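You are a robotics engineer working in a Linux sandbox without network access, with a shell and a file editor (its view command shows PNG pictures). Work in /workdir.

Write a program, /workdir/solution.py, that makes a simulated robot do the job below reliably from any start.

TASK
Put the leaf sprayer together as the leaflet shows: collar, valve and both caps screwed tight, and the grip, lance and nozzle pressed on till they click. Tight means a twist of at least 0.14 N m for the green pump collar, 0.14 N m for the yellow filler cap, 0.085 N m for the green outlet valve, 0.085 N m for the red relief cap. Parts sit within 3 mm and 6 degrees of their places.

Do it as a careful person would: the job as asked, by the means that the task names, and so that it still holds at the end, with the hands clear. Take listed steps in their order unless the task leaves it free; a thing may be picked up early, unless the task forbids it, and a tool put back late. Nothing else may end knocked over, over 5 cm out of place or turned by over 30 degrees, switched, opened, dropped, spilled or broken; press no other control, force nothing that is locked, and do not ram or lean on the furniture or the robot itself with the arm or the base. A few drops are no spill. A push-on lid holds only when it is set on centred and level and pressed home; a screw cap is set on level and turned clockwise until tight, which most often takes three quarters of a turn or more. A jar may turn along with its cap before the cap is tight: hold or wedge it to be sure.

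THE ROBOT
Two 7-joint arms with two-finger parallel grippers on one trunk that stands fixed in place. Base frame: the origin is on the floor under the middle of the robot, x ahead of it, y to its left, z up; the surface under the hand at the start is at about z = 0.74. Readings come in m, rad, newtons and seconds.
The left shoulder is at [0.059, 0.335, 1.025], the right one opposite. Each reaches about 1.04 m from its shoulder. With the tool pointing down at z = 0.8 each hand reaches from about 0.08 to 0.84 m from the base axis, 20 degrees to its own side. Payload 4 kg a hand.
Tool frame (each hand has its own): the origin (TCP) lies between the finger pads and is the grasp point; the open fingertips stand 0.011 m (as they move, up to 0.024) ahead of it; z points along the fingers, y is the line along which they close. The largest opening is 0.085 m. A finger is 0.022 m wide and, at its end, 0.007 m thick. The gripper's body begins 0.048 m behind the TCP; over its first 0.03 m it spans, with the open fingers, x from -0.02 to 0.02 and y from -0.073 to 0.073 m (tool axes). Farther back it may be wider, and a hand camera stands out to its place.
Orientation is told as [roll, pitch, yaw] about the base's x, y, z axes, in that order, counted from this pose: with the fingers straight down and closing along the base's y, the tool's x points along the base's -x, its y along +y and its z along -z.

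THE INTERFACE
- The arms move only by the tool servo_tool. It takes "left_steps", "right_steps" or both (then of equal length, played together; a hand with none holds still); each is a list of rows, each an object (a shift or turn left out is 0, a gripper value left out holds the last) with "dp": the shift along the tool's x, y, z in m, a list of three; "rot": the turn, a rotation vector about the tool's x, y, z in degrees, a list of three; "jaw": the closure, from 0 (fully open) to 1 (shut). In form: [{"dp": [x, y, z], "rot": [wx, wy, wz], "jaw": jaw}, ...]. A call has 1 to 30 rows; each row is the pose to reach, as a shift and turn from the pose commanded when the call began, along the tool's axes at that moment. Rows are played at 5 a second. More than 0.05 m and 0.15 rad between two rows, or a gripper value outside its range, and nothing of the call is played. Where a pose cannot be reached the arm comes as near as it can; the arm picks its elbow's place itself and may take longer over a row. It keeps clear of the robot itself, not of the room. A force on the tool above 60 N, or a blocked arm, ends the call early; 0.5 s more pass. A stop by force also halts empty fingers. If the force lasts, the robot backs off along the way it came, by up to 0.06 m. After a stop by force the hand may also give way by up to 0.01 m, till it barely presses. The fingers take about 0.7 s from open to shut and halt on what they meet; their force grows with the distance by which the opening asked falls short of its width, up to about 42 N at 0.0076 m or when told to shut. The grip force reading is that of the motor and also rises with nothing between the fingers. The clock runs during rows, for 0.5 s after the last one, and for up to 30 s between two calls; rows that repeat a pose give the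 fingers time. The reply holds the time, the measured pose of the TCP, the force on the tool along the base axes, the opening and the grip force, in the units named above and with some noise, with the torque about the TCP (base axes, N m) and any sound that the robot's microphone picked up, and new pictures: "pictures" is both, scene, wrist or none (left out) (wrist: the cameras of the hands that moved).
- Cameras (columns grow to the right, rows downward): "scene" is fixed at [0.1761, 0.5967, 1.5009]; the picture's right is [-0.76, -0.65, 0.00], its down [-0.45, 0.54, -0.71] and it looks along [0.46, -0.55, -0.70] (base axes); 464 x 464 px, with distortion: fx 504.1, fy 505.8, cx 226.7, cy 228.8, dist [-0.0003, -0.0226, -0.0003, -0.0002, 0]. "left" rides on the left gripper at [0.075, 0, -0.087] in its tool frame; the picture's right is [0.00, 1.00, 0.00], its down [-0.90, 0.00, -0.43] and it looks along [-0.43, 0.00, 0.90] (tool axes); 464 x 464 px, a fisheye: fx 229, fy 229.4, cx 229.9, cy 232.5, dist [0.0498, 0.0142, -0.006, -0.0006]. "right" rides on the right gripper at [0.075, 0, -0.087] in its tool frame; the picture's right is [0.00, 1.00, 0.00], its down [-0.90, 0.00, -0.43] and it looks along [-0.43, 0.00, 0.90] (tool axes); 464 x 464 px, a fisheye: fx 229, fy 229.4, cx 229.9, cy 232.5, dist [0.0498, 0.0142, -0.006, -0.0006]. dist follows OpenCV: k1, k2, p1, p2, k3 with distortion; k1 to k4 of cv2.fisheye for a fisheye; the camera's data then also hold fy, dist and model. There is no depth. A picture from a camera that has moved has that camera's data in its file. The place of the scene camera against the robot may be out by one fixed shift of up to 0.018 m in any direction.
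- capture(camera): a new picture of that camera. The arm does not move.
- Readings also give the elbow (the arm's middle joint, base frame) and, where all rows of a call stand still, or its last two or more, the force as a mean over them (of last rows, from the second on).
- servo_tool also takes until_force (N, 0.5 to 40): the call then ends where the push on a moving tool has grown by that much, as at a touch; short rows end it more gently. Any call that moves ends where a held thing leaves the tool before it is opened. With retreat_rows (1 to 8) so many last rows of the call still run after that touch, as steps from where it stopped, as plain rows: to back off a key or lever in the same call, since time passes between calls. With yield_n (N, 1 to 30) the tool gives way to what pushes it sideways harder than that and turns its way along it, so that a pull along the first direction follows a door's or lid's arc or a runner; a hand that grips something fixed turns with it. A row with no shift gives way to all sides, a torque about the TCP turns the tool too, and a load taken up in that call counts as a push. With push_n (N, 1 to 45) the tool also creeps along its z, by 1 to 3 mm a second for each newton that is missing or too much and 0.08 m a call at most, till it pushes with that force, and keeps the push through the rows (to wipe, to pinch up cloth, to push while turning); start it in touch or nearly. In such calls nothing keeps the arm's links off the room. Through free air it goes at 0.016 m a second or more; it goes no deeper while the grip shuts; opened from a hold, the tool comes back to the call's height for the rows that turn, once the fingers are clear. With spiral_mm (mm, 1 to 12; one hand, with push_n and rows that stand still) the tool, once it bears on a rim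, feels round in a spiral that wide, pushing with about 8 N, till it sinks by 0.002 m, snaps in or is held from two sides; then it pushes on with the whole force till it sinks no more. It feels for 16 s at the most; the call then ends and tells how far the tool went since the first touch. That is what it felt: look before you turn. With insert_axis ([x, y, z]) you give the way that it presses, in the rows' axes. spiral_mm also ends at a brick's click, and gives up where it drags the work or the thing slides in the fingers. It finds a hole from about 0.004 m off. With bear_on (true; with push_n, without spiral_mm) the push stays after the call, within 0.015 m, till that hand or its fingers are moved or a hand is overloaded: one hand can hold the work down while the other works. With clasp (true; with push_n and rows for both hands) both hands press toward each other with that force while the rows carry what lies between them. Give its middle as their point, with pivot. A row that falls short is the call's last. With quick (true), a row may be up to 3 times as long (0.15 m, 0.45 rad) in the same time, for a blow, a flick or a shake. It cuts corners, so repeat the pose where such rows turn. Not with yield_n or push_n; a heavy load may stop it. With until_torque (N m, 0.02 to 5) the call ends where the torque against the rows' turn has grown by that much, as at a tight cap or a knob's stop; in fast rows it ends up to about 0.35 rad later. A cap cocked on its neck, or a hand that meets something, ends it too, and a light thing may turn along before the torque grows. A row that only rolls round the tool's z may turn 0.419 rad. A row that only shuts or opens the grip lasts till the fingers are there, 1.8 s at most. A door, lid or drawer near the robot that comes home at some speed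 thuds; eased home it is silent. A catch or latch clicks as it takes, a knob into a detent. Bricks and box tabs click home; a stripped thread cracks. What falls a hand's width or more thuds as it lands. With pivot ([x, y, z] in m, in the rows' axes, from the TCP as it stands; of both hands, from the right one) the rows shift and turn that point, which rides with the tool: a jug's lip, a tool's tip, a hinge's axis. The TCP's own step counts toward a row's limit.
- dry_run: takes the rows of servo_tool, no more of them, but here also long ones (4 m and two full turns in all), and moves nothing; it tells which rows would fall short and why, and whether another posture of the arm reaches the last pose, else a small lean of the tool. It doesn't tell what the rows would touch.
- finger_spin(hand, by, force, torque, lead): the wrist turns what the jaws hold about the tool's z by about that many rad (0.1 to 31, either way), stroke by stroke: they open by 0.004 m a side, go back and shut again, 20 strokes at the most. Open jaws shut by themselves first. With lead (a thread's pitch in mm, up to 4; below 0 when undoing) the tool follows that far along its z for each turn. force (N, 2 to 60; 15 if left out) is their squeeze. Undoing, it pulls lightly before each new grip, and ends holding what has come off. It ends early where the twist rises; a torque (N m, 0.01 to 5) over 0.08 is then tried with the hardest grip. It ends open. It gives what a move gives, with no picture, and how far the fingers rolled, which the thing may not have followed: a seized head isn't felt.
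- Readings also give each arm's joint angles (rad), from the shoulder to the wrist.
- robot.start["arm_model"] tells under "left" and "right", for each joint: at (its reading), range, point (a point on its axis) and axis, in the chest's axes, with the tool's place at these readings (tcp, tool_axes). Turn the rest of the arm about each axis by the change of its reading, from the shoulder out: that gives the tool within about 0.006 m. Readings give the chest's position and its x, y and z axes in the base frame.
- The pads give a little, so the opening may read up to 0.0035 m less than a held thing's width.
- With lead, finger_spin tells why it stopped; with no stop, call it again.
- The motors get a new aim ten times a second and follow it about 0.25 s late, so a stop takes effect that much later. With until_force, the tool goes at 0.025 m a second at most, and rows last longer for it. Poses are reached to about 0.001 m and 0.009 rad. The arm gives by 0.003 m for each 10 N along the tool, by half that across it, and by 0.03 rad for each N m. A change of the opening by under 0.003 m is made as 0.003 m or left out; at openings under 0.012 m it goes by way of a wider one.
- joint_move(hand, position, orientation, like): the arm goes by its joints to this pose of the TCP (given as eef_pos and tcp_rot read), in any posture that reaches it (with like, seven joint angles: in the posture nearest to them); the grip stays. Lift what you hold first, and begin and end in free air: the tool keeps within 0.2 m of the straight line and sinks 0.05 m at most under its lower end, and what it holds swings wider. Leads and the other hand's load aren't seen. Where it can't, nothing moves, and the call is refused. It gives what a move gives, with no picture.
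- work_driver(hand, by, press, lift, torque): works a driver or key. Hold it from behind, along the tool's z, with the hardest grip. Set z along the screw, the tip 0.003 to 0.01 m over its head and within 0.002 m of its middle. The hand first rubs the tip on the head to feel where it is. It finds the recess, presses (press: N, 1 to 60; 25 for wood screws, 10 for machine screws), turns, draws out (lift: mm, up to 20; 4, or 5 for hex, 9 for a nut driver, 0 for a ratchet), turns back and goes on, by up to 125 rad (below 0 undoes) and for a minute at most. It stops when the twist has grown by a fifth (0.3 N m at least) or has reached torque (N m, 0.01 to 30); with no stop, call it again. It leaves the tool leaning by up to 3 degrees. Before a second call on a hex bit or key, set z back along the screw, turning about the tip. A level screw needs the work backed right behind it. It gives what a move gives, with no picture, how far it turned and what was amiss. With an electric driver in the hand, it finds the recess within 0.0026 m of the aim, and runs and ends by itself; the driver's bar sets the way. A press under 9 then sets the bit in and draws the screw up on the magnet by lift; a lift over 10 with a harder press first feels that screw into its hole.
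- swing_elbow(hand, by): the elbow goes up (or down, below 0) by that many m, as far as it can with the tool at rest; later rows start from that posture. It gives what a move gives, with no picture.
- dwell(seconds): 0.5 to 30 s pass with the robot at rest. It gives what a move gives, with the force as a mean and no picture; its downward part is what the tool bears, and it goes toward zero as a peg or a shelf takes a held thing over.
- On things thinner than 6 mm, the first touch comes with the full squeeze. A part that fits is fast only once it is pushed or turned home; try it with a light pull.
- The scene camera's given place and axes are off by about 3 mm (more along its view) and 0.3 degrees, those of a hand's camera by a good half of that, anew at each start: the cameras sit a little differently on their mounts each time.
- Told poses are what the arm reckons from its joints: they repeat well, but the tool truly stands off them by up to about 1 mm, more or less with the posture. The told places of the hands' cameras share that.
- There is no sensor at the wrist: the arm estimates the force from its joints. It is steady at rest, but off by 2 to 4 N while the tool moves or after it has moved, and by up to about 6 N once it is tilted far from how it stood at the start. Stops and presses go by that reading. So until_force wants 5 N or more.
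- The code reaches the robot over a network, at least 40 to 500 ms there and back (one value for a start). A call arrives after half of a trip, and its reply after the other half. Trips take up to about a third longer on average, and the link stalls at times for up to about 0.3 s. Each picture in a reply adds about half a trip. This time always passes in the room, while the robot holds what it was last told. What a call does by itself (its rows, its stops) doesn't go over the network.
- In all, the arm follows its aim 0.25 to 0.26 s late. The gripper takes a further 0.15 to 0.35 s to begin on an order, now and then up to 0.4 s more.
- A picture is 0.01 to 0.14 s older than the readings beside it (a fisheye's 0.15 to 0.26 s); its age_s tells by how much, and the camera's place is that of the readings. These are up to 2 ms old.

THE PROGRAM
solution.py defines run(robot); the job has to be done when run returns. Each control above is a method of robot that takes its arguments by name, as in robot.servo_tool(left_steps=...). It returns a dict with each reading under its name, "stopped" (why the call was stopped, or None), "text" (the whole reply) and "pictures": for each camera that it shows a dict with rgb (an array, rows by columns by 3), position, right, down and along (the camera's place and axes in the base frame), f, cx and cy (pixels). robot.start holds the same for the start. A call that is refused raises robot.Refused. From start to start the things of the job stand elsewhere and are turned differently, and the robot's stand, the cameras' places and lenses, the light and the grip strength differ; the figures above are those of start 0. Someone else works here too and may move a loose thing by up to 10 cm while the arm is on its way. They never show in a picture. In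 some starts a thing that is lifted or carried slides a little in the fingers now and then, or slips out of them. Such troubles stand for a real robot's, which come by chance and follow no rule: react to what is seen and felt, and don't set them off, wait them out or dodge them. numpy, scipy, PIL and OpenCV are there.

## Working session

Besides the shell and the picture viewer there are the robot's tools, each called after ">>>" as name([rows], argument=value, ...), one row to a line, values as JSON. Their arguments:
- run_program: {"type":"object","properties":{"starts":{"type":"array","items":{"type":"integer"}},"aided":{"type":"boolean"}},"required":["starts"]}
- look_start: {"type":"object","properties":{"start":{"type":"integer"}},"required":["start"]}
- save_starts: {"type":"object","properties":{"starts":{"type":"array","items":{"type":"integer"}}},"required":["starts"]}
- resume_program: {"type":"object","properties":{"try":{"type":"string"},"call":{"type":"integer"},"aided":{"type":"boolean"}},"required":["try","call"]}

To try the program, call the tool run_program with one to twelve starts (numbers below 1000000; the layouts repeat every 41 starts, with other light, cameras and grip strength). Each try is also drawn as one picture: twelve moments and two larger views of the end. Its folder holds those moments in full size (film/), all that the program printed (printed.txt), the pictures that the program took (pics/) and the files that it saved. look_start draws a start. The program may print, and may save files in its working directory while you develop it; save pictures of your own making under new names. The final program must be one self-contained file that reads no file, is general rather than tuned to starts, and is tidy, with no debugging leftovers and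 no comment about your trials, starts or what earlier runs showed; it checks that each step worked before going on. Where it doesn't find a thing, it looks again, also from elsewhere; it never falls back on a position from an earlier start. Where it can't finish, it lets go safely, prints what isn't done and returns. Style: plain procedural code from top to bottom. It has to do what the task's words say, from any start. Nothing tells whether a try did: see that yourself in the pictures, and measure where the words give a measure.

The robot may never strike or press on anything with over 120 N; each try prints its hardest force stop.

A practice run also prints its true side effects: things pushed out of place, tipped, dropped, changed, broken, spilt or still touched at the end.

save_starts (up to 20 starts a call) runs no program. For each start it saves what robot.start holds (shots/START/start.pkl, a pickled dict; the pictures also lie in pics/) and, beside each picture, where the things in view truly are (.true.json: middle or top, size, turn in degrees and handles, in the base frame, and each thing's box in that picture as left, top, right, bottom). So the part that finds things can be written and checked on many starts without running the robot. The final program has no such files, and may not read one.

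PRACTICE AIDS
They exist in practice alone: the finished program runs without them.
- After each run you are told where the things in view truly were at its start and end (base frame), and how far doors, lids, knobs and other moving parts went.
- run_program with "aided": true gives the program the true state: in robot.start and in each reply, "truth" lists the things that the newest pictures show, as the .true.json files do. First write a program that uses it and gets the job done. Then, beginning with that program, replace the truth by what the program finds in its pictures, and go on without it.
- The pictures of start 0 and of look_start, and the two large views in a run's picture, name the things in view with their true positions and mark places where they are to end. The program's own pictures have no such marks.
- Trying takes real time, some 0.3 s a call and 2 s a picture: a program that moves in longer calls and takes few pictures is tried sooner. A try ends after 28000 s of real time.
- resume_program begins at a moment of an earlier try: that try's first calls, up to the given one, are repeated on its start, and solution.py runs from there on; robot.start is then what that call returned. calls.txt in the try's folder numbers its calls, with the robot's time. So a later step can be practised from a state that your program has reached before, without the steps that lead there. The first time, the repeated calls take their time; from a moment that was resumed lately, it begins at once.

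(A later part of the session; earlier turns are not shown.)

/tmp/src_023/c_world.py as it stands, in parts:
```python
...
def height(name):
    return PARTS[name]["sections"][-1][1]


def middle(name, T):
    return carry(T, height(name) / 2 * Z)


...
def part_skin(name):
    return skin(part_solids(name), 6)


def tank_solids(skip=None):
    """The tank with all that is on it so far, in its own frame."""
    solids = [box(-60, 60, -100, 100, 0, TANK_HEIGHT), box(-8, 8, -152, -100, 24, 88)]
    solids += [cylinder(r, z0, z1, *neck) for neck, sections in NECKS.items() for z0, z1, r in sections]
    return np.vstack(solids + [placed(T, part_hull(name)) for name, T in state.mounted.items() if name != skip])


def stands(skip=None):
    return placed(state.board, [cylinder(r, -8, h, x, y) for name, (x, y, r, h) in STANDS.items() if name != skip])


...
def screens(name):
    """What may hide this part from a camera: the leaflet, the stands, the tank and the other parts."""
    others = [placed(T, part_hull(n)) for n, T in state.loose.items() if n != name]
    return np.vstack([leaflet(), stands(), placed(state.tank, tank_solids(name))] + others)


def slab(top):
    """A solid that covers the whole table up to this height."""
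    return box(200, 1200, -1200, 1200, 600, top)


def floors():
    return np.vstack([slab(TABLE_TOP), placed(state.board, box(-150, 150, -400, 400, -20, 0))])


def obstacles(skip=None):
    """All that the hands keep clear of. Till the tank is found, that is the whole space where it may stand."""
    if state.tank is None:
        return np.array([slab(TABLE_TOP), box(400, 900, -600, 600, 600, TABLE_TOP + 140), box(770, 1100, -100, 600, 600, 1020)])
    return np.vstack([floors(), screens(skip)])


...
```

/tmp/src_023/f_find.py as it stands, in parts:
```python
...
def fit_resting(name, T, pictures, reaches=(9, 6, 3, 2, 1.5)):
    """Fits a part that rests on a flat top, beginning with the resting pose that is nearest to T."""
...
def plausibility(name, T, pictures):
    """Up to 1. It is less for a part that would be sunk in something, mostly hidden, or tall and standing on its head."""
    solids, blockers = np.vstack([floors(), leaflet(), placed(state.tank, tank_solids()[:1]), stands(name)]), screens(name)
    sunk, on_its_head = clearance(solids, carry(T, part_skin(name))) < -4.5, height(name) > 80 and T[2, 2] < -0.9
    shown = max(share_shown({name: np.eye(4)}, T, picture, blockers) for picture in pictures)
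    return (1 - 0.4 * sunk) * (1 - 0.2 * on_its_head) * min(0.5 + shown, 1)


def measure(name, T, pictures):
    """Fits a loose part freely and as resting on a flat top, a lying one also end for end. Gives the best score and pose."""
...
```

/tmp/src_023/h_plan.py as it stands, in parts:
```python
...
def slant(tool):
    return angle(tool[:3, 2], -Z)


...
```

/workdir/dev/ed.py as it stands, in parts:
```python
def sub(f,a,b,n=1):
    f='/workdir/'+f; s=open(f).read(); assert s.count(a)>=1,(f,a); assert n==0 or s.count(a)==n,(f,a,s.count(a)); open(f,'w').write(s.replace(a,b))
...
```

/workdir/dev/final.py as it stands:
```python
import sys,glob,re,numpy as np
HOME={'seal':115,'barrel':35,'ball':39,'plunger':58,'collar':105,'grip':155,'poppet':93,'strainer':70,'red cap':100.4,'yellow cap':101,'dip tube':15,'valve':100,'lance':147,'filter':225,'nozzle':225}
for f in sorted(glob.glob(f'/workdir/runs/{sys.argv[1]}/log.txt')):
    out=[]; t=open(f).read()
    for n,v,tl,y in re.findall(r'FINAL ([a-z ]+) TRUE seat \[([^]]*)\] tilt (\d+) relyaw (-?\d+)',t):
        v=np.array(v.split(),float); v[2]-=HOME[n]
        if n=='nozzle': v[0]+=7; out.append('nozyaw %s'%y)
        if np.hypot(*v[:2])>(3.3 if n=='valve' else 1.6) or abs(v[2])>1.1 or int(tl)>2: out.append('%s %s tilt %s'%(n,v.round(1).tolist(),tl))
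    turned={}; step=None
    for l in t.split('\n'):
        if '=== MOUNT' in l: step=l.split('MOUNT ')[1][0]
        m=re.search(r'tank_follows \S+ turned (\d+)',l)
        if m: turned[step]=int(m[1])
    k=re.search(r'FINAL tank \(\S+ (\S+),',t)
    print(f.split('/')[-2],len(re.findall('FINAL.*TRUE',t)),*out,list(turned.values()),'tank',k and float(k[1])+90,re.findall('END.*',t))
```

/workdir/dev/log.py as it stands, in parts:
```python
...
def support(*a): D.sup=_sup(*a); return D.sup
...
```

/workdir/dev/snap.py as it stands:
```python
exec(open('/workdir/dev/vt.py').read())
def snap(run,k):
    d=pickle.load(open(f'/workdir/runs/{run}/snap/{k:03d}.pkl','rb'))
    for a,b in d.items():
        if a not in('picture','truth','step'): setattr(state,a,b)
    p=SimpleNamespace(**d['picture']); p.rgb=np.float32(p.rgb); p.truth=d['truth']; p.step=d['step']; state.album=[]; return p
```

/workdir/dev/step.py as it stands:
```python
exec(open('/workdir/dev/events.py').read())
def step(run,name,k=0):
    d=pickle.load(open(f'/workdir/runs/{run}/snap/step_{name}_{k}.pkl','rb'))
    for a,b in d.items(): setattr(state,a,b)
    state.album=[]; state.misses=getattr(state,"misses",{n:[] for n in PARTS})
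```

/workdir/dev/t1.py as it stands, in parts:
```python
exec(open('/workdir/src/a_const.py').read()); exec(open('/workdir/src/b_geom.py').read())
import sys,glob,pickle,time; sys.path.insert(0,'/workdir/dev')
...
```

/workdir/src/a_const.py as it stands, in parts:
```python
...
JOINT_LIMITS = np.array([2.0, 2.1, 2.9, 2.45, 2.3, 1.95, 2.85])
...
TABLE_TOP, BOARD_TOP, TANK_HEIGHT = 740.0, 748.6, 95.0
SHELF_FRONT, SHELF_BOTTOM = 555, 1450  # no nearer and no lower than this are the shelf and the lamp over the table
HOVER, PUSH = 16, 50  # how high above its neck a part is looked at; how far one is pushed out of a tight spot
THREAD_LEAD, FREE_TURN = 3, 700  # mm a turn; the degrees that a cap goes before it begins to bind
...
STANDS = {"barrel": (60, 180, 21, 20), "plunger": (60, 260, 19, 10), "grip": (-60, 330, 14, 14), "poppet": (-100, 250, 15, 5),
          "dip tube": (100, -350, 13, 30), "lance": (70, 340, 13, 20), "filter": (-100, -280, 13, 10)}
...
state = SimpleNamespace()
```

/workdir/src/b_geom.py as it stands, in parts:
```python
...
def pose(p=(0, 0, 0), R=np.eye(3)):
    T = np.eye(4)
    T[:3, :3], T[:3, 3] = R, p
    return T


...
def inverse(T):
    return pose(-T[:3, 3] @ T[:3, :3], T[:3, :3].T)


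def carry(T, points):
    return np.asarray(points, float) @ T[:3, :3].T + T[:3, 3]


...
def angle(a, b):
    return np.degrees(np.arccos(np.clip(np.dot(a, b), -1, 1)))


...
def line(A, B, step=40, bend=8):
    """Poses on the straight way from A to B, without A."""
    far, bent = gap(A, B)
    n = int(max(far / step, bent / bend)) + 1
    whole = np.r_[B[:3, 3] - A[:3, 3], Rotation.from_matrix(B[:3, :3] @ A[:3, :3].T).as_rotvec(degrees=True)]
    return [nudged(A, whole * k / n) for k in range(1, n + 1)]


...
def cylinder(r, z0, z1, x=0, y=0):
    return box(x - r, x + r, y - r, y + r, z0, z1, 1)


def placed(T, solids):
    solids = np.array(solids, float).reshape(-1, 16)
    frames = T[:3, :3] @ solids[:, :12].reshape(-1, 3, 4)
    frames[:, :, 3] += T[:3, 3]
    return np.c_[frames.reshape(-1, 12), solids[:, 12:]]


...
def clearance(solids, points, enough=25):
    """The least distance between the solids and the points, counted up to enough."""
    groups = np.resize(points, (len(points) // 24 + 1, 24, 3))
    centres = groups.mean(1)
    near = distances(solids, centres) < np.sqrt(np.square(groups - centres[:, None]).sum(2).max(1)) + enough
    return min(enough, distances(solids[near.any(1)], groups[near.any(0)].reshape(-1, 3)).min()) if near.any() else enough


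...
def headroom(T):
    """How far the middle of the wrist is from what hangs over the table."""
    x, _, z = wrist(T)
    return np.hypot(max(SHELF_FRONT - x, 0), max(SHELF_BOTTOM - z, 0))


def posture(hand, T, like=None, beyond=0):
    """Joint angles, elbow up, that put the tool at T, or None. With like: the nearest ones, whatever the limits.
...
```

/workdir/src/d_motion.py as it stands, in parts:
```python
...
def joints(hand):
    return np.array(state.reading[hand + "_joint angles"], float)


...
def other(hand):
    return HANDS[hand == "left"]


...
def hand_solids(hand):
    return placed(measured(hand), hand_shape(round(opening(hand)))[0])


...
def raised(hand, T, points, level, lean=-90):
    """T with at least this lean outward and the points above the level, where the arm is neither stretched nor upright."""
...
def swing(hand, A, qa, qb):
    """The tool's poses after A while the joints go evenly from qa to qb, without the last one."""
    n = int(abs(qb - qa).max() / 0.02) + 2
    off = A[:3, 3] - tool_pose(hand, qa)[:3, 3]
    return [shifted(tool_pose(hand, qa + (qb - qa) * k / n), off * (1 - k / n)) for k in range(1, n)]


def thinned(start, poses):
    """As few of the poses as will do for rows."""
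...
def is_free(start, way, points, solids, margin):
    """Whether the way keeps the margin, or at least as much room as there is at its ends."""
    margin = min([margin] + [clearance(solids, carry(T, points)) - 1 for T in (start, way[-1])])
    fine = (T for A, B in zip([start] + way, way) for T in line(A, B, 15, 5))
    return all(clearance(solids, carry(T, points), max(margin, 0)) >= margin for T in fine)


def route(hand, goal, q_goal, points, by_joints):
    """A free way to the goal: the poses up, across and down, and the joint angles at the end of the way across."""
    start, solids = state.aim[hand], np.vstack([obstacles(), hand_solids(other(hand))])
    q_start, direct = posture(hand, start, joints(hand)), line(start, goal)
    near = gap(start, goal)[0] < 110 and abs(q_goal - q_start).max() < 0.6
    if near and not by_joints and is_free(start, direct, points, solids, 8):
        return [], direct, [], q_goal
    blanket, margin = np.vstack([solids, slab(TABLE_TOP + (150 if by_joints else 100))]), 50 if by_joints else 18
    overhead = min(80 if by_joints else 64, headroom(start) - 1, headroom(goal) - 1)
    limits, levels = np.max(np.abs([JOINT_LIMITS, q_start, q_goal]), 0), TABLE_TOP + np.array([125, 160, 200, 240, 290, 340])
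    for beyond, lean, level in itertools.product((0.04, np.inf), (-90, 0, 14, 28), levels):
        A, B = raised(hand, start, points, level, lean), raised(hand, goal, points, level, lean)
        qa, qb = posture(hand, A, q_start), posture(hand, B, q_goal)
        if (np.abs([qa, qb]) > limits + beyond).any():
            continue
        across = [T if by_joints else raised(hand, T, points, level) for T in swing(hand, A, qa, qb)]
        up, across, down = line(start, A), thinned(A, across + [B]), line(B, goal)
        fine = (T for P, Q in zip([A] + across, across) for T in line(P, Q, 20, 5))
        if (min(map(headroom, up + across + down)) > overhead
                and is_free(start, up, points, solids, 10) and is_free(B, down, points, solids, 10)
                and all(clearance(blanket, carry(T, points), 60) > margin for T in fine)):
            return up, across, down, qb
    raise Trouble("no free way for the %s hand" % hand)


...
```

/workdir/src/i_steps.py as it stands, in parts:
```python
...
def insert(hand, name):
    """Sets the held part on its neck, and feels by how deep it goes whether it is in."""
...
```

View /tmp/m.png

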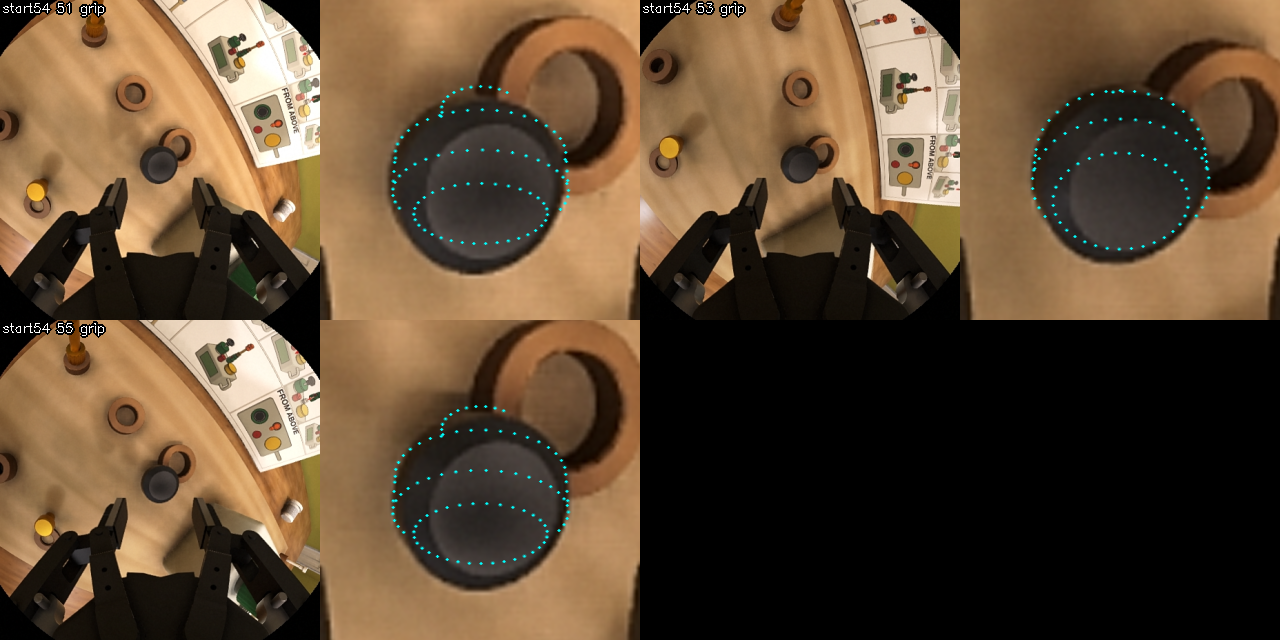

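```bash
cd /workdir; cat dev/e_close.py; cat > /tmp/g54.py <<'EOF'
exec(open('/workdir/dev/snap.py').read())
np.set_printoptions(suppress=True, precision=2, linewidth=200)
for k in (51,53,55,57):
    p=snap('023_start54',k); name='grip'; T=state.loose[name]; things,blockers={name:np.eye(4)},screens(name)
    print(k,'prior tilt %.0f'%angle(T[:3,2],Z),carry(inverse(state.board),middle(name,T)))
    U=fit_resting(name,pose(middle(name,T)-height(name)/2*Z),[p])
    print('  upright',carry(inverse(state.board),middle(name,U)),'sup',support(things,U,[p],blockers),support(things,U,[p],blockers,False),'plaus',plausibility(name,U,[p]),'clear',clearance(stands(name),carry(U,part_skin(name))))
    for V in (T,pose(middle(name,T)-height(name)/2*Z)):
        s,W=measure(name,V,[p]); print('  measure',round(s,2),'tilt %.0f'%angle(W[:3,2],Z),support(things,W,[p],blockers),support(things,W,[p],blockers,False),'floor',clearance(floors(),carry(W,part_skin(name))),'stand',clearance(stands(name),carry(W,part_skin(name))))
EOF
python /tmp/g54.py; grep -n "grip" runs/023_start54/log.txt | head -5
```

```text
exec(open('/workdir/dev/events.py').read())
if len(sys.argv)>2: exec(open(sys.argv[2]).read())
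rows=[]
for p in events(sys.argv[1],['look_closely']):
    n=p.step; t=p.truth.get(TRUE[n])
    if not t: continue
    e0,tl0,tt=err(n,state.loose[n],t)
    if np.linalg.norm(e0)>25: continue
    ok=look_closely(n,p); e,tl,tt=err(n,state.loose[n],t)
    if n=='ball': tl=tt=0
    s=support({n:np.eye(4)},state.loose[n],[p],screens(n))
    size=np.linalg.norm(e)-2.3*(n=='valve')
    rows.append((size,abs(tl-tt),ok,s))
    if not ok or size>2.4 or abs(tl-tt)>3.5: print(p.run,p.k,n,ok,'sup %.2f'%s,e,'tilt %.0f/%d'%(tl,tt),'from',e0,'%.0f'%tl0)
r=np.array(rows,float); print(len(r),'err',np.percentile(r[:,0],[50,80,90,97]).round(2).tolist(),'tilt',np.percentile(r[:,1],[90,97]).round(1).tolist(),'fails',(r[:,2]==0).sum())
51 prior tilt 53 [ 30.19 190.74  16.5 ]
  upright [ 25.24 188.39  14.69] sup 0.718925763921984 0.7190313383663113 plaus 0.6 clear -5.022952297316694
  measure 0.62 tilt 38 0.6619003748102277 0.6608709653817094 floor -0.6917942168765929 stand -3.1580734825421573
  measure 0.63 tilt 5 0.7814004680388266 0.7700552519248215 floor 0.7285073704105773 stand -2.9898868127455156
53 prior tilt 33 [ 28.02 189.45  14.35]
  upright [ 25.52 188.51  14.69] sup 0.653513604210995 0.6447604778941659 plaus 0.6 clear -5.244039054816691
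  measure 0.57 tilt 28 0.6097705096066217 0.5768266789259647 floor -2.453254156602145 stand -1.166744658822651
  measure 0.53 tilt 5 0.6686701577299052 0.6554989050307336 floor -0.40899520851061943 stand -3.970375666737354
55 prior tilt 53 [ 29.13 190.57  16.49]
  upright [ 25.25 188.58  14.69] sup 0.7111292045739761 0.6884512618882149 plaus 0.6 clear -4.961382464124469
  measure 0.61 tilt 41 0.6444211411443963 0.6292414843383071 floor -0.20231132940881125 stand -4.439282808360971
  measure 0.62 tilt 5 0.7740332003777158 0.7457782059235039 floor 0.7946475647537401 stand -2.8672421651882853
57 prior tilt 36 [ 28.26 189.44  15.77]
  upright [ 24.43 189.56  14.69] sup 0.8152852305146535 0.7487108398512031 plaus 1.0 clear -3.8464577470726162
  measure 0.7 tilt 33 0.7423803093228429 0.6854329485126186 floor -1.615112399156878 stand -1.483234708770894
  measure 0.82 tilt 0 0.8152852305146535 0.7487108398512031 floor 0.18838610223825292 stand -3.8464577470726162
279: 350.5 === MOUNT grip call 162
281: 350.5 > take grip
285: 356.5  TROUBLE in take the grip lies otherwise than it seemed
286: 356.5 > recover grip
291: 360.2 === MOUNT grip call 166
```

```bash
cd /workdir; python - <<'EOF'
import sys; sys.path.insert(0,'/workdir/dev')
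from ed import *
sub('src/c_world.py','''def stands(skip=None):
    return placed(state.board, [cylinder(r, -8, h, x, y) for name, (x, y, r, h) in STANDS.items() if name != skip])''','''def stands(skip=None, grow=0):
    return placed(state.board, [cylinder(r + grow, -8, h, x, y) for name, (x, y, r, h) in STANDS.items() if name != skip])''')
sub('src/f_find.py','''placed(state.tank, tank_solids()[:1]), stands(name)]), screens(name)''','''placed(state.tank, tank_solids()[:1]), stands(name, -3)]), screens(name)''')
EOF
python /tmp/g54.py; cat /tmp/sim_a.txt | cut -c1-330
```

```text
51 prior tilt 53 [ 30.19 190.74  16.5 ]
  upright [ 25.24 188.39  14.69] sup 0.718925763921984 0.7190313383663113 plaus 1.0 clear -5.022952297316694
  measure 0.62 tilt 38 0.6619003748102277 0.6608709653817094 floor -0.6917942168765929 stand -3.1580734825421573
  measure 0.72 tilt 0 0.718925763921984 0.7190313383663113 floor 0.18904813934646647 stand -5.022952297316694
53 prior tilt 33 [ 28.02 189.45  14.35]
  upright [ 25.52 188.51  14.69] sup 0.653513604210995 0.6447604778941659 plaus 1.0 clear -5.244039054816691
  measure 0.57 tilt 28 0.6097705096066217 0.5768266789259647 floor -2.453254156602145 stand -1.166744658822651
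  measure 0.65 tilt 0 0.653513604210995 0.6447604778941659 floor 0.18935610913851875 stand -5.244039054816691
55 prior tilt 53 [ 29.13 190.57  16.49]
  upright [ 25.25 188.58  14.69] sup 0.7111292045739761 0.6884512618882149 plaus 1.0 clear -4.961382464124469
  measure 0.61 tilt 41 0.6444211411443963 0.6292414843383071 floor -0.20231132940881125 stand -4.439282808360971
  measure 0.72 tilt 0 0.7175778282150816 0.6936498674340971 floor 0.18905768304812298 stand -4.904522341391097
57 prior tilt 36 [ 28.26 189.44  15.77]
  upright [ 24.43 189.56  14.69] sup 0.8152852305146535 0.7487108398512031 plaus 1.0 clear -3.8464577470726162
  measure 0.7 tilt 33 0.7423803093228429 0.6854329485126186 floor -1.615112399156878 stand -1.483234708770894
  measure 0.82 tilt 0 0.8152852305146535 0.7487108398512031 floor 0.18838610223825292 stand -3.8464577470726162
== start 0
The sprayer is put together.
  tank [660.  -99.5] cpu 28 sim 669 jm 0 ['seal HIT -2.8', 'c:(0, 310)', 'grip lean 34', 'r:(0, 100)', 'y:(0, 310)', 'v:(4, 160)', 'nozzle right lean 7', 'nozzle right lean 7']
== start 1
```

```bash
cd /workdir; export OMP_NUM_THREADS=1 OPENBLAS_NUM_THREADS=1; cat dev/e_all.py; timeout 560 python dev/e_close.py '023*' | tail -22 | cut -c1-200
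```

```text
"""e_all.py pattern [patch]: the whole survey search on logged pictures against the truth."""
exec(open('/workdir/dev/step.py').read())
if len(sys.argv)>2: exec(open(sys.argv[2]).read())
for d in sorted(glob.glob('/workdir/runs/%s/snap/step_seal_0.pkl'%sys.argv[1])):
    run=d.split('/')[3]; step(run,'seal'); ks=[int(k) for k in re.findall(r'picture (\d+)',open(f'/workdir/runs/{run}/log.txt').read().split('MOUNT')[0])][2:]
    P=[pic(run,k) for k in ks]; truth={}
    for k in [1,2]+ks: truth.update(pickle.load(open(f'/workdir/runs/{run}/snap/{k:03d}.pkl','rb'))['truth'])
    state.loose={}; state.misses={n:[] for n in PARTS}; t=time.time(); search_parts(list(PARTS),P); out=[]
    for n in PARTS:
        if n not in state.loose: out.append('MISSING '+n)
        elif TRUE[n] in truth:
            e,a,b=err(n,state.loose[n],truth[TRUE[n]])
            if np.linalg.norm(e)>4.5+2*(n=='valve') or abs(a-b)>8 and n not in('ball','seal'): out.append('%s %s %.0f/%d'%(n,e.round(),a,b))
    print(run,'%.0fs'%(time.time()-t),*out,flush=True)
start35 56 strainer True sup 0.62 [-1.9  1.3  0.8] tilt 83/83 from [-1.1  0.9  0.9] 83
start35 92 yellow cap True sup 0.63 [-1.8  1.9 -2.1] tilt 1/0 from [-0.5  1.9  0.1] 0
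start35 112 dip tube True sup 0.57 [-1.   2.3 -0.4] tilt 0/0 from [-0.8  2.2 -0.4] 0
start35 140 nozzle True sup 0.69 [-1.9  1.8 -0.1] tilt 90/90 from [-1.1  1.4  0.2] 90
start35 152 nozzle True sup 0.60 [-1.8  1.7  0.3] tilt 90/90 from [-2.3  1.3 -0.4] 90
start35 154 nozzle True sup 0.54 [-2.3  2.   0.2] tilt 90/90 from [-1.8  1.7  0.3] 90
start38 56 poppet True sup 0.33 [ 3.2 -0.2 -0. ] tilt 0/0 from [ 1.6 -0.6 -0. ] 0
start38 132 filter True sup 0.74 [-2.6  0.3  0.1] tilt 0/0 from [-0.   0.   0.1] 0
start42 57 poppet True sup 0.46 [-2.8 -0.8 -0.4] tilt 0/0 from [-2.5  0.  -0.4] 0
start42 60 strainer True sup 0.67 [-0.1  0.3 -5.5] tilt 0/0 from [-0.6  0.1 -0.1] 0
start42 136 lance True sup 0.73 [-3.2 -1.8  0. ] tilt 0/0 from [-2.1  0.1  0.1] 0
start42 141 lance True sup 0.71 [-4.  -2.1  0.1] tilt 0/0 from [-3.4 -1.2  0.1] 0
start42 145 lance True sup 0.65 [-2.4 -0.6 -3.9] tilt 93/92 from [-2.5 -0.2 -3.5] 92
start42 147 lance True sup 0.65 [-2.4 -0.6 -4. ] tilt 93/92 from [-2.4 -0.6 -3.9] 93
start49 17 seal True sup 0.92 [-1.2  0.4 -3.4] tilt 1/0 from [ 0.2  0.9 -0.4] 0
start49 63 strainer True sup 0.45 [2.9 1.8 0.8] tilt 83/83 from [-0.2  1.8  0.8] 84
start49 122 dip tube True sup 0.68 [ 0.3  3.3 -0.4] tilt 0/0 from [ 0.2  1.8 -0.4] 0
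start49 148 nozzle True sup 0.73 [2.1 1.8 0. ] tilt 108/107 from [ 0.3  2.1 -0.8] 108
start53 139 lance True sup 0.75 [0.7 2.5 0.1] tilt 0/0 from [-0.7  2.7  0.1] 0
176 err [1.16, 1.85, 2.47, 3.61] tilt [0.8, 2.6] fails 0
```

```bash
cd /workdir; export OMP_NUM_THREADS=1 OPENBLAS_NUM_THREADS=1; timeout 570 python dev/e_all.py '023*' | cut -c1-200; cat /tmp/sim_a.txt | grep -v "put together\|== start" | sed "s/'nozzle [a-z]* lean [0-9]*',\?//g; s/'seal HIT [-0-9.]*',//" | cut -c1-260
```

```text
023_start35 44s
023_start38 54s grip [ 3. -0.  3.] 33/0
023_start42 56s grip [2. 2. 2.] 53/0
023_start43 57s
023_start46 51s
023_start47 53s
023_start49 52s
023_start50 50s
023_start53 46s
023_start54 54s grip [5. 1. 1.] 53/4
  tank [660.  -99.5] cpu 28 sim 669 jm 0 [ 'c:(0, 310)', 'grip lean 34', 'r:(0, 100)', 'y:(0, 310)', 'v:(4, 160)',  ]
  tank [610.  -49.5] cpu 26 sim 639 jm 0 ['unseen grip',  'c:(0, 320)', 'red cap lean 56', 'r:(0, 100)', 'y:(0, 320)', 'v:(0, 310)',  ]
  tank [660.   50.5] cpu 26 sim 661 jm 1 ['c:(0, 320)', 'r:(0, 100)', 'y:(0, 320)', 'v:(8, 130)',  ]
  tank [660.    0.5] cpu 30 sim 687 jm 0 [ 'c:(0, 310)', 'r:(0, 100)', 'y:(0, 310)', 'v:(16, 120)',  'stage nozzle',  ]
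  tank [610.  -49.5] cpu 23 sim 642 jm 0 ['c:(0, 320)', 'r:(0, 100)', 'y:(0, 320)', 'v:(0, 310)',  ]
  tank [660.  -49.5] cpu 32 sim 684 jm 0 [ 'c:(0, 320)', 'strainer lean 34', 'r:(0, 100)', 'y:(0, 320)', 'v:(8, 130)',  'stage nozzle',  ]
  tank [610.  -49.5] cpu 35 sim 649 jm 0 ['c:(0, 320)', 'r:(0, 100)', 'y:(0, 320)', 'v:(0, 310)',  'stage nozzle',  ]
  tank [710.  -49.5] cpu 29 sim 724 jm 1 [ 'c:(16, 120)', 'r:(0, 100)', 'y:(0, 320)', 'v:(16, 90)',  'stage nozzle',  ]
  tank [610.  -49.5] cpu 27 sim 642 jm 0 ['c:(0, 320)', 'strainer lean 80', 'r:(0, 100)', 'y:(0, 320)', 'v:(0, 310)',  ]
  tank [610.    0.5] cpu 49 sim 698 jm 1 ['None LIMIT [-0.01  0.22  0.    1.52  0.    1.4   3.15] 538', 'barrel lean 80', 'c:(0, 310)', 'red cap lean 56', 'r:(0, 100)', 'y:(0, 310)', 'v:(0, 320)',  'stage nozzle',  ]
  tank [610.  -49.5] cpu 44 sim 681 jm 0 [ 'barrel lean 68', 'c:(0, 320)', 'red cap lean 45', 'r:(0, 100)', 'y:(0, 320)', 'v:(0, 310)',  'stage nozzle',  ]
  tank [610.   50.5] cpu 24 sim 646 jm 0 ['None LIMIT [-0.02  0.17  0.    1.43 -0.    1.54 -3.12] 559', 'c:(0, 320)', 'r:(0, 100)', 'y:(0, 320)', 'v:(0, 310)',  ]
  tank [660.  -99.5] cpu 26 sim 672 jm 0 ['c:(0, 310)', 'strainer lean 56', 'r:(0, 100)', 'y:(0, 310)', 'v:(4, 160)',  ]
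  tank [660.  -99.5] cpu 40 sim 708 jm 0 [ 'c:(0, 310)', 'strainer lean 80', 'r:(0, 100)', 'y:(0, 310)', 'v:(4, 160)',  'stage nozzle',  ]
  tank [610.  -99.5] cpu 41 sim 681 jm 0 ['c:(0, 310)', 'r:(0, 100)', 'y:(0, 320)', 'v:(0, 320)',  'stage nozzle',  ]
  tank [ 610.  -149.5] cpu 27 sim 649 jm 0 [ 'c:(0, 310)', 'strainer lean 80', 'r:(0, 100)', 'y:(0, 320)', 'v:(0, 320)',  ]
  tank [610.   50.5] cpu 25 sim 653 jm 0 ['c:(0, 320)', 'r:(0, 100)', 'y:(0, 320)', 'v:(0, 310)',  ]
  tank [660.  -49.5] cpu 56 sim 711 jm 0 ['c:(0, 320)', 'strainer lean 45', 'r:(0, 100)', 'y:(0, 320)', 'stage valve', 'v:(8, 130)',  'stage nozzle',  ]
```

```bash
cd /workdir; export OMP_NUM_THREADS=1 OPENBLAS_NUM_THREADS=1; timeout 575 python dev/mc.py drop 0 12 > /tmp/mc_a.txt 2>&1; grep -v "== case\|put together" /tmp/mc_a.txt | cut -c1-330; echo; cat /tmp/sim_a.txt | grep -v "put together\|== start" | tail -n +19 | sed "s/'nozzle [a-z]* lean [0-9]*',\?//g; s/'seal HIT [-0-9.]*',//; s/'[cryv]:([0-9, ]*)',//g" | cut -c1-260
```

```text
  tank [610.  -49.5] cpu 150 jm 0 ['ODD valve', 'stage valve', 'NONE nozzle at [  27. -131.   12.] tilt 90', 'FAIL nozzle: no hand can take the nozzle', 'GAVEUP nozzle']
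  tank [610.  -49.5] cpu 265 jm 0 ['BOLD seal', 'ODD barrel', 'stage barrel', 'stage red cap', 'stage dip tube', 'ODD valve', 'stage valve', 'NONE filter at [ 36. -83. 103.] tilt 90', 'filter HIT -6.5', 'FAIL filter: the filter is not to be seen', 'GAVEUP filter']
  tank [610.  -49.5] cpu 70 jm 0 ['BOLD seal', 'stage dip tube', 'BOLD filter', 'stage nozzle']

  tank [610.  -49.5] cpu 55 sim 695 jm 0 ['None LIMIT [0.07 0.22 0.   1.46 0.   1.46 3.07] 552',      'filter lean 135', 'stage filter', 'filter lean 90',  'stage nozzle',  ]
  tank [610.  -49.5] cpu 26 sim 657 jm 1 ['None LIMIT [0.07 0.22 0.   1.39 0.   1.53 3.07] 570',  'strainer lean 68',     ]
  tank [660.   50.5] cpu 42 sim 693 jm 0 [     'stage nozzle',  ]
  tank [660.  -49.5] cpu 24 sim 645 jm 0 [     ]
  tank [610.    0.5] cpu 26 sim 650 jm 0 ['None LIMIT [-0.02  0.22  0.    1.42 -0.    1.5   3.16] 562',  'red cap lean 90',     ]
Trouble: no free way for the right hand
  tank [660.    0.5] cpu 27 sim 678 jm 0 ['None LIMIT [-0.09  0.38  0.    1.45 -0.    1.32  3.1 ] 556',        ]
  tank [660.  -99.5] cpu 25 sim 683 jm 0 [  'strainer lean 56',     ]
  tank [610.  -49.5] cpu 36 sim 667 jm 0 [     'stage nozzle',  ]
Trouble: no free way for the right hand
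Trouble: no free way for the right hand
  tank [660.  -99.5] cpu 33 sim 700 jm 0 ['None LIMIT [0.1  0.22 0.   1.53 0.   1.39 3.04] 535', 'collar lean 34',  'strainer lean 68',       ]
  tank [660.  -49.5] cpu 31 sim 675 jm 0 [     'stage nozzle',  ]
  tank [660.  -99.5] cpu 22 sim 645 jm 0 [      ]
  tank [610.   50.5] cpu 29 sim 662 jm 1 [ 'barrel lean 68',  'strainer lean 56',     ]
  tank [610.   50.5] cpu 25 sim 644 jm 0 ['None LIMIT [ 0.06  0.22  0.    1.45 -0.    1.47  3.08] 554',      ]
  tank [610.  -99.5] cpu 25 sim 649 jm 0 [      ]
  tank [660.  -99.5] cpu 42 sim 719 jm 0 [   'stage valve',   'stage nozzle',  ]
  tank [ 660.  -149.5] cpu 41 sim 699 jm 0 [  'stage grip', 'red cap lean 56',    'lance lean 34',  'stage nozzle',  ]
  tank [610.  -49.5] cpu 26 sim 652 jm 1 ['barrel lean 56',      ]
  tank [660.  -99.5] cpu 25 sim 670 jm 0 [  'strainer lean 80',   'valve WHIRL 0.6',   ]
```

```bash
cd /workdir; export OMP_NUM_THREADS=1 OPENBLAS_NUM_THREADS=1; grep -B2 "no free way" /tmp/sim_a.txt | grep "== start"; cat > /tmp/dbg.py <<'EOF'
import sys; ARGS=sys.argv[1:]; sys.argv=sys.argv[:1]
src=open('/workdir/dev/sim.py').read()
head,tail=src.split('for a in sys.argv[1:]:')
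exec(head)
_route=route
def route(hand,goal,q_goal,points,by_joints):
    try: return _route(hand,goal,q_goal,points,by_joints)
    except Trouble:
        start, solids = state.aim[hand], np.vstack([obstacles(), hand_solids(other(hand))])
        q_start=posture(hand,start,joints(hand))
        print(F.name,hand,'joints',by_joints,'held',list(state.held),'start',start[:3,3],slant(start),q_start,'goal',goal[:3,3],slant(goal),q_goal,headroom(start),headroom(goal))
        blanket, margin = np.vstack([solids, slab(TABLE_TOP + (150 if by_joints else 100))]), 50 if by_joints else 18
        for lean,level in itertools.product((-90,0,14,28),TABLE_TOP+np.array([240,290,340])):
            A, B = raised(hand, start, points, level, lean), raised(hand, goal, points, level, lean)
            qa, qb = posture(hand, A, q_start), posture(hand, B, q_goal)
            across = [T if by_joints else raised(hand, T, points, level) for T in swing(hand, A, qa, qb)]
            up, across, down = line(start, A), thinned(A, across + [B]), line(B, goal)
            fine = (T for P, Q in zip([A] + across, across) for T in line(P, Q, 20, 5))
            print(lean,level,[round(min(map(headroom,w))) for w in (up,across,down)],is_free(start, up, points, solids, 10),is_free(B, down, points, solids, 10),round(min(clearance(blanket, carry(T, points), 60) for T in fine),1))
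        raise
exec('for a in ARGS:'+tail)
EOF
python /tmp/dbg.py 23 26 | cut -c1-250
```

```text
== start 23
== start 26
== start 23
nozzle right joints False held [] start [ 706.99  -56.05 1007.5 ] 68.0 [-0.01  1.2   0.    0.54 -1.15  1.69  1.81] goal [ 678.66   -4.15 1061.05] 15.999999999999995 [ 0.52  0.81  0.    0.62  0.07  1.44 -0.25] 326.56217081086425 91.4361119346845
-90 980.0 [326, 91, 91] True True -11.5
-90 1030.0 [276, 91, 91] True True 17.5
-90 1080.0 [226, 41, 69] True True 60
0 980.0 [326, 91, 91] True True -11.5
0 1030.0 [276, 91, 91] True True 17.5
0 1080.0 [226, 41, 69] True True 60
14 980.0 [327, 91, 91] True True -11.6
14 1030.0 [277, 91, 91] True True 17.4
14 1080.0 [227, 42, 69] True True 60
28 980.0 [329, 117, 91] True True -11.6
28 1030.0 [287, 103, 91] True True 17.3
28 1080.0 [237, 56, 79] True True 60
Trouble: no free way for the right hand
The sprayer is put together.
  tank [660.    0.5] cpu 35 sim 678 jm 0 ['None LIMIT [-0.09  0.38  0.    1.45 -0.    1.32  3.1 ] 556', 'c:(0, 310)', 'r:(0, 100)', 'y:(0, 310)', 'v:(16, 120)', 'nozzle right lean 68', 'nozzle right lean 15', 'nozzle right lean 15', 'nozzle right lea
== start 26
nozzle right joints False held [] start [ 706.99 -156.05 1007.5 ] 68.0 [-0.15  1.24  0.    0.45 -1.13  1.84  1.82] goal [ 687.24 -101.85 1039.06] 7.999999999999981 [ 0.35  0.84  0.    0.61  0.01  1.56 -0.09] 326.562170810864 104.45338759567085
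-90 980.0 [326, 104, 104] True True -11.7
-90 1030.0 [276, 87, 104] True True 17.3
-90 1080.0 [226, 37, 72] True True 60
0 980.0 [326, 104, 104] True True -11.7
0 1030.0 [276, 87, 104] True True 17.3
0 1080.0 [226, 37, 72] True True 60
14 980.0 [326, 111, 104] True True -11.5
14 1030.0 [277, 90, 104] True True 17.3
14 1080.0 [227, 41, 74] True True 60
28 980.0 [327, 138, 104] True True -11.6
28 1030.0 [285, 105, 104] True True 17.4
28 1080.0 [235, 57, 78] True True 60
Trouble: no free way for the right hand
nozzle right joints False held [] start [ 706.99 -156.05 1007.5 ] 68.0 [-0.15  1.24  0.    0.45 -1.13  1.84  1.82] goal [ 629.94 -123.18  968.29] 11.999999999999988 [ 0.35  0.62  0.    1.27 -0.01  1.05  0.7 ] 326.562170810864 178.9761016972443
-90 980.0 [326, 139, 179] True True -11.4
-90 1030.0 [276, 89, 119] True True 17.3
-90 1080.0 [226, 39, 74] True True 60
0 980.0 [326, 139, 179] True True -11.4
0 1030.0 [276, 89, 119] True True 17.3
0 1080.0 [226, 39, 74] True True 60
14 980.0 [326, 141, 160] True True -11.6
14 1030.0 [277, 91, 120] True True 17.3
14 1080.0 [227, 41, 76] True True 60
28 980.0 [327, 153, 171] True True -11.0
28 1030.0 [285, 106, 139] True True 17.4
28 1080.0 [235, 58, 101] True True 60
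Trouble: no free way for the right hand
The sprayer is put together.
  tank [660.  -99.5] cpu 39 sim 700 jm 0 ['None LIMIT [0.1  0.22 0.   1.53 0.   1.39 3.04] 535', 'collar lean 34', 'c:(0, 310)', 'strainer lean 68', 'r:(0, 100)', 'y:(0, 310)', 'v:(4, 160)', 'nozzle right lean 68', 'nozzle right lean 7', 'nozzle righ
```

```bash
cd /workdir; export OMP_NUM_THREADS=1 OPENBLAS_NUM_THREADS=1; python - <<'EOF'
import sys; sys.path.insert(0,'/workdir/dev')
from ed import *
sub('src/d_motion.py','''    limits, levels = np.max(np.abs([JOINT_LIMITS, q_start, q_goal]), 0), TABLE_TOP + np.array([125, 160, 200, 240, 290, 340])
    for beyond, lean, level in itertools.product((0.04, np.inf), (-90, 0, 14, 28), levels):''','''    limits = np.abs([JOINT_LIMITS, q_start, q_goal]).max(0)
    for beyond, lean, level in itertools.product((0.04, np.inf), (-90, 0, 14, 28), TABLE_TOP + CRUISING_HEIGHTS):''')
sub('src/a_const.py','''HOVER, PUSH =''','''CRUISING_HEIGHTS = np.array([125, 160, 200, 240, 280, 302, 340])  # above the table
HOVER, PUSH =''')
EOF
tail -8 /tmp/sim_a.txt | grep -v "put together\|== start" | sed "s/'nozzle [a-z]* lean [0-9]*',\?//g; s/'seal HIT [-0-9.]*',//; s/'[cryv]:([0-9, ]*)',//g" | cut -c1-260; (python /tmp/dbg.py 23 26 107 207 307 139 > /tmp/d1.txt &) ; python dev/mc.py plain 0 8 2>&1 | grep -v "== case\|put together" | cut -c1-250; cut -c1-200 /tmp/d1.txt
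```

```text
  tank [660.    0.5] cpu 25 sim 663 jm 0 ['None LIMIT [0.08 0.22 0.   1.54 0.   1.38 3.06] 534',      ]
  tank [660.  -99.5] cpu 29 sim 676 jm 0 [ 'strainer lean 45',     ]
  tank [660.    0.5] cpu 24 sim 660 jm 0 ['None LIMIT [ 0.08  0.22  0.    1.42 -0.    1.5   3.06] 562',      ]
  tank [610.  -49.5] cpu 23 jm 0 []
  tank [610.  -49.5] cpu 31 jm 0 ['stage nozzle']
  tank [610.  -49.5] cpu 17 jm 0 []
  tank [ 660.  -149.5] cpu 17 jm 0 []
  tank [610.   50.5] cpu 19 jm 0 []
  tank [660.  -49.5] cpu 17 jm 0 []
  tank [610.  -49.5] cpu 20 jm 0 []
  tank [660.    0.5] cpu 26 jm 0 ['stage nozzle']
== start 23
The sprayer is put together.
  tank [660.    0.5] cpu 26 sim 659 jm 0 ['None LIMIT [-0.09  0.38  0.    1.45 -0.    1.32  3.1 ] 556', 'c:(0, 310)', 'r:(0, 100)', 'y:(0, 310)', 'v:(16, 120)', 'nozzle right lean 68', 'nozzle right l
== start 26
The sprayer is put together.
  tank [660.  -99.5] cpu 24 sim 688 jm 0 ['None LIMIT [0.1  0.22 0.   1.53 0.   1.39 3.04] 535', 'collar lean 34', 'c:(0, 310)', 'strainer lean 68', 'r:(0, 100)', 'y:(0, 310)', 'v:(4, 160)', 'nozzle r
== start 107
The sprayer is put together.
  tank [710.  -49.5] cpu 29 sim 712 jm 1 ['seal HIT -3.4', 'c:(16, 120)', 'r:(0, 100)', 'y:(0, 320)', 'v:(16, 90)', 'nozzle right lean 56', 'stage nozzle', 'nozzle right lean 68', 'nozzle right lean 2
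== start 207
The sprayer is put together.
  tank [710.  -49.5] cpu 25 sim 723 jm 1 ['seal HIT -3.4', 'c:(16, 120)', 'r:(0, 100)', 'y:(0, 320)', 'v:(16, 90)', 'nozzle right lean 90', 'stage nozzle', 'nozzle right lean 68', 'nozzle right lean 2
== start 307
The sprayer is put together.
  tank [710.  -49.5] cpu 22 sim 702 jm 1 ['seal HIT -3.4', 'c:(16, 120)', 'r:(0, 100)', 'y:(0, 320)', 'v:(16, 90)', 'nozzle right lean 90', 'nozzle right lean 24']
== start 139
The sprayer is put together.
  tank [660.  -99.5] cpu 39 sim 695 jm 0 ['c:(0, 310)', 'strainer lean 90', 'r:(0, 100)', 'y:(0, 310)', 'v:(4, 160)', 'nozzle right lean 45', 'stage nozzle', 'nozzle right lean 56', 'nozzle right lean
```

```bash
cd /workdir; cat src/[a-z]_*.py > /tmp/final.py; awk '{ if (length($0)>120) c++; if (length($0)>130) print FILENAME": "FNR": "length($0) } END {print c" over 120"}' src/*.py; python -m pyflakes /tmp/final.py 2>&1 | head; python - <<'EOF'
import ast,re,collections
s=open('/tmp/final.py').read(); t=ast.parse(s)
names=[n.name for n in t.body if isinstance(n,(ast.FunctionDef,ast.ClassDef))]
for n in t.body:
    if isinstance(n,ast.Assign):
        for x in ast.walk(n.targets[0]):
            if isinstance(x,ast.Name): names.append(x.id)
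print([n for n in names if len(re.findall(r'\b'+n+r'\b',s))<2], [n for n,c in collections.Counter(names).items() if c>1])
for f in t.body:
    if isinstance(f,ast.FunctionDef):
        used={x.id for x in ast.walk(f) if isinstance(x,ast.Name) and isinstance(x.ctx,ast.Load)}
        st={x.id for x in ast.walk(f) if isinstance(x,ast.Name) and isinstance(x.ctx,ast.Store)}|{a.arg for a in f.args.args}
        u=st-used-{'_'}
        if u: print(f.name,'unused',u)
        sh=st&set(names)
        if sh: print(f.name,'shadows',sh)
print(len(s.split('\n')), len(s))
EOF
```

```text
src/h_plan.py: 168: 132
41 over 120
python3.13: No module named pyflakes
[] []
box shadows {'cylinder'}
hidden shadows {'middle'}
hand_shape shadows {'camera'}
viewpoint shadows {'sight'}
outline shadows {'outward', 'view'}
in_view shadows {'outward'}
fit shadows {'calibrate'}
search_tank shadows {'guesses'}
patches shadows {'spot'}
track_tank shadows {'guesses'}
plan_stroke shadows {'run'}
1993 97202
```

```bash
cd /workdir; awk '{ if (length($0)>120) print FILENAME":"FNR": "$0 }' src/*.py | sed 's/^src\///'
```

```text
a_const.py:35: STANDS = {"barrel": (60, 180, 21, 20), "plunger": (60, 260, 19, 10), "grip": (-60, 330, 14, 14), "poppet": (-100, 250, 15, 5),
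a_const.py:77:     "lance": dict(sections=[(0, 12, 4.75), (12, 29, 9), (29, 75, 4.5), (75, 89, 8)], colours=["brass"] * 4, holes=[(89, 5)],
b_geom.py:106:     return min(enough, distances(solids[near.any(1)], groups[near.any(0)].reshape(-1, 3)).min()) if near.any() else enough
b_geom.py:159:     """The hand at this opening in its tool frame: the solids, and points on their skin, with room to spare at the body."""
b_geom.py:168:     points = [skin(finger, 5), skin(links, 9, spare / 4), skin(body[:1], 9), skin(body[1:], 15, spare), skin(camera, 10, spare)]
b_geom.py:218:     return mirrored(hand, T @ pose(FOREARM * Z) @ turn(Z, q[4]) @ turn(Y, q[5]) @ turn(Z, q[6] + 180) @ pose(WRIST_TO_TCP * Z))
c_world.py:49:     return placed(state.board, [cylinder(r + grow, -8, h, x, y) for name, (x, y, r, h) in STANDS.items() if name != skip])
c_world.py:74:         return np.array([slab(TABLE_TOP), box(400, 900, -600, 600, 600, TABLE_TOP + 140), box(770, 1100, -100, 600, 600, 1020)])
d_motion.py:137:     """T with at least this lean outward and the points above the level, where the arm is neither stretched nor upright."""
d_motion.py:198:     """Follows a free way to the goal, by the joints where the arm has to change its posture. True if it is there then."""
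e_vision.py:8:     return SimpleNamespace(hand=hand, rgb=np.float32(shot["rgb"]), told=pose(np.multiply(shot["position"], 1000), axes.T),
e_vision.py:62:         solids = [box(-60, 60, r - 100, 100 - r, 0, TANK_HEIGHT - r), box(r - 60, 60 - r, -100, 100, 0, TANK_HEIGHT - r),
e_vision.py:68:     rims = [circle(frame, z, r, colour) for frame, s, colour in pieces for z, r in ((s[0], s[2]), (s[1], s[-1]))[len(s) - 3:]]
f_find.py:38:     found = [fit(assembly(), T @ turn(Z, flip), pictures, NOTHING, [15, 15, 0.5, 0.1, 0.1, 8], reaches=(14, 10, 6, 4, 2))
f_find.py:46:     """The ways in which a part can rest on a flat top, or also lean on something: its tilt, and the height of its middle."""
f_find.py:69:     """The patches in the picture that could be the part: how far they are, the floor under them, and their directions."""
f_find.py:130:     """Up to 1. It is less for a part that would be sunk in something, mostly hidden, or tall and standing on its head."""
f_find.py:131:     solids, blockers = np.vstack([floors(), leaflet(), placed(state.tank, tank_solids()[:1]), stands(name, -3)]), screens(name)
f_find.py:138:     """Fits a loose part freely and as resting on a flat top, a lying one also end for end. Gives the best score and pose."""
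f_find.py:143:         turned = [fit(things, free @ turn(Z, by), pictures, blockers, slack, pose(middle(name, T))) for by in range(40, 360, 40)]
f_find.py:152:     scores = np.array([[support(things, U, pictures, blockers, in_colour) for in_colour in (True, False)] for _, U in fits])
f_find.py:178:     likely += [[state.tank @ on_neck(name, PARTS[name]["rest"])]] if name == "nozzle" and "filter" in state.mounted else []
f_find.py:183:             likely[-1] += [T for score, T in sorted(rough, key=lambda r: r[0])[-4 - 6 * leaning:] + rough[:1] if score > 0.15]
f_find.py:213:         options = [(score - doubt(name, T), T) for score, T in candidates(name, pictures, len(names) == 1 < len(pictures))]
f_find.py:217:             options[:] = [(score, T) for score, T in options if score > 0.42 and name not in state.loose and not clashes(name, T)]
g_look.py:133:     near = fit(things, tool @ H, [picture], NOTHING, [0.3, 0.5, 1, 0.3 * swivel, 0.3 * swivel, swivel], contact, (3, 2, 1.5))
g_look.py:137:     scores = [max(support(things, shifted(T, by * away), [picture], NOTHING, False) for by in (0, 2)) for T in (near, far)]
g_look.py:151:     leans = [(way, lean) for lean in (0.5, 2, 3.5, 5, 6.5, 8) for way in np.linspace(0, 360, int(4 * lean), endpoint=False)]
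h_plan.py:24:     """The ways to hold a part, cheapest first: the tool's lean from the part's axis, its pose in the part's frame, its opening.
h_plan.py:118:     A target has the part's lowest pose, the height from which it is lowered there, a price, and whether its turn is fixed.
h_plan.py:124:         tools = [(spin, tool) for spin, tool in spins(P, grasp.pose) if slant(tool) < 66] if grasp.price + 0.5 < limit else []
h_plan.py:128:             picks = [(base + effort(hand, q) + slant(tool) / 25, spin, tool, q) for spin, tool, q in picks if q is not None]
h_plan.py:168:     merits = np.minimum(distances(things, np.array(places) + 10 * Z).min(0), 110) - [np.hypot(p[0] - 480, p[1]) / 8 for p in places]
h_plan.py:202:         T = turn(turn(Z, swing_by)[:3, :3] @ np.cross(outward(hand, point), Z), lean) @ turn(Z, heading(way) + yaw) @ DOWNWARD
h_plan.py:211:     """The hand, and its first and last pose, to push a part to where it lies freer and nearer; None if there is no way."""
h_plan.py:217:     merits = [clearance(solids[2:], body + PUSH * way, 60) - np.hypot(*(centre + PUSH * way - 500 * X)[:2]) / 3 for way in ways]
i_steps.py:18:     """Notes that a part could not be taken where it seemed to lie, so that it is looked for again. Gives the trouble."""
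i_steps.py:150:     """The poses through which a part goes onto its neck, in the tank's frame. The collar first meets the leaning rod."""
i_steps.py:215:     plan = plan_move(name, grasps(name), neck_targets(name), False) or plan_move(name, grasps(name), neck_targets(name), True)
i_steps.py:286:     if not track_tank(photograph(hand), [swung(before, axis, -by) for by in np.arange(min(degrees, 8), degrees + 1, 8)]):
i_steps.py:377:     """After a step has gone wrong: frees the hands, and looks at the tank and at the loose part that lies under this one."""
```

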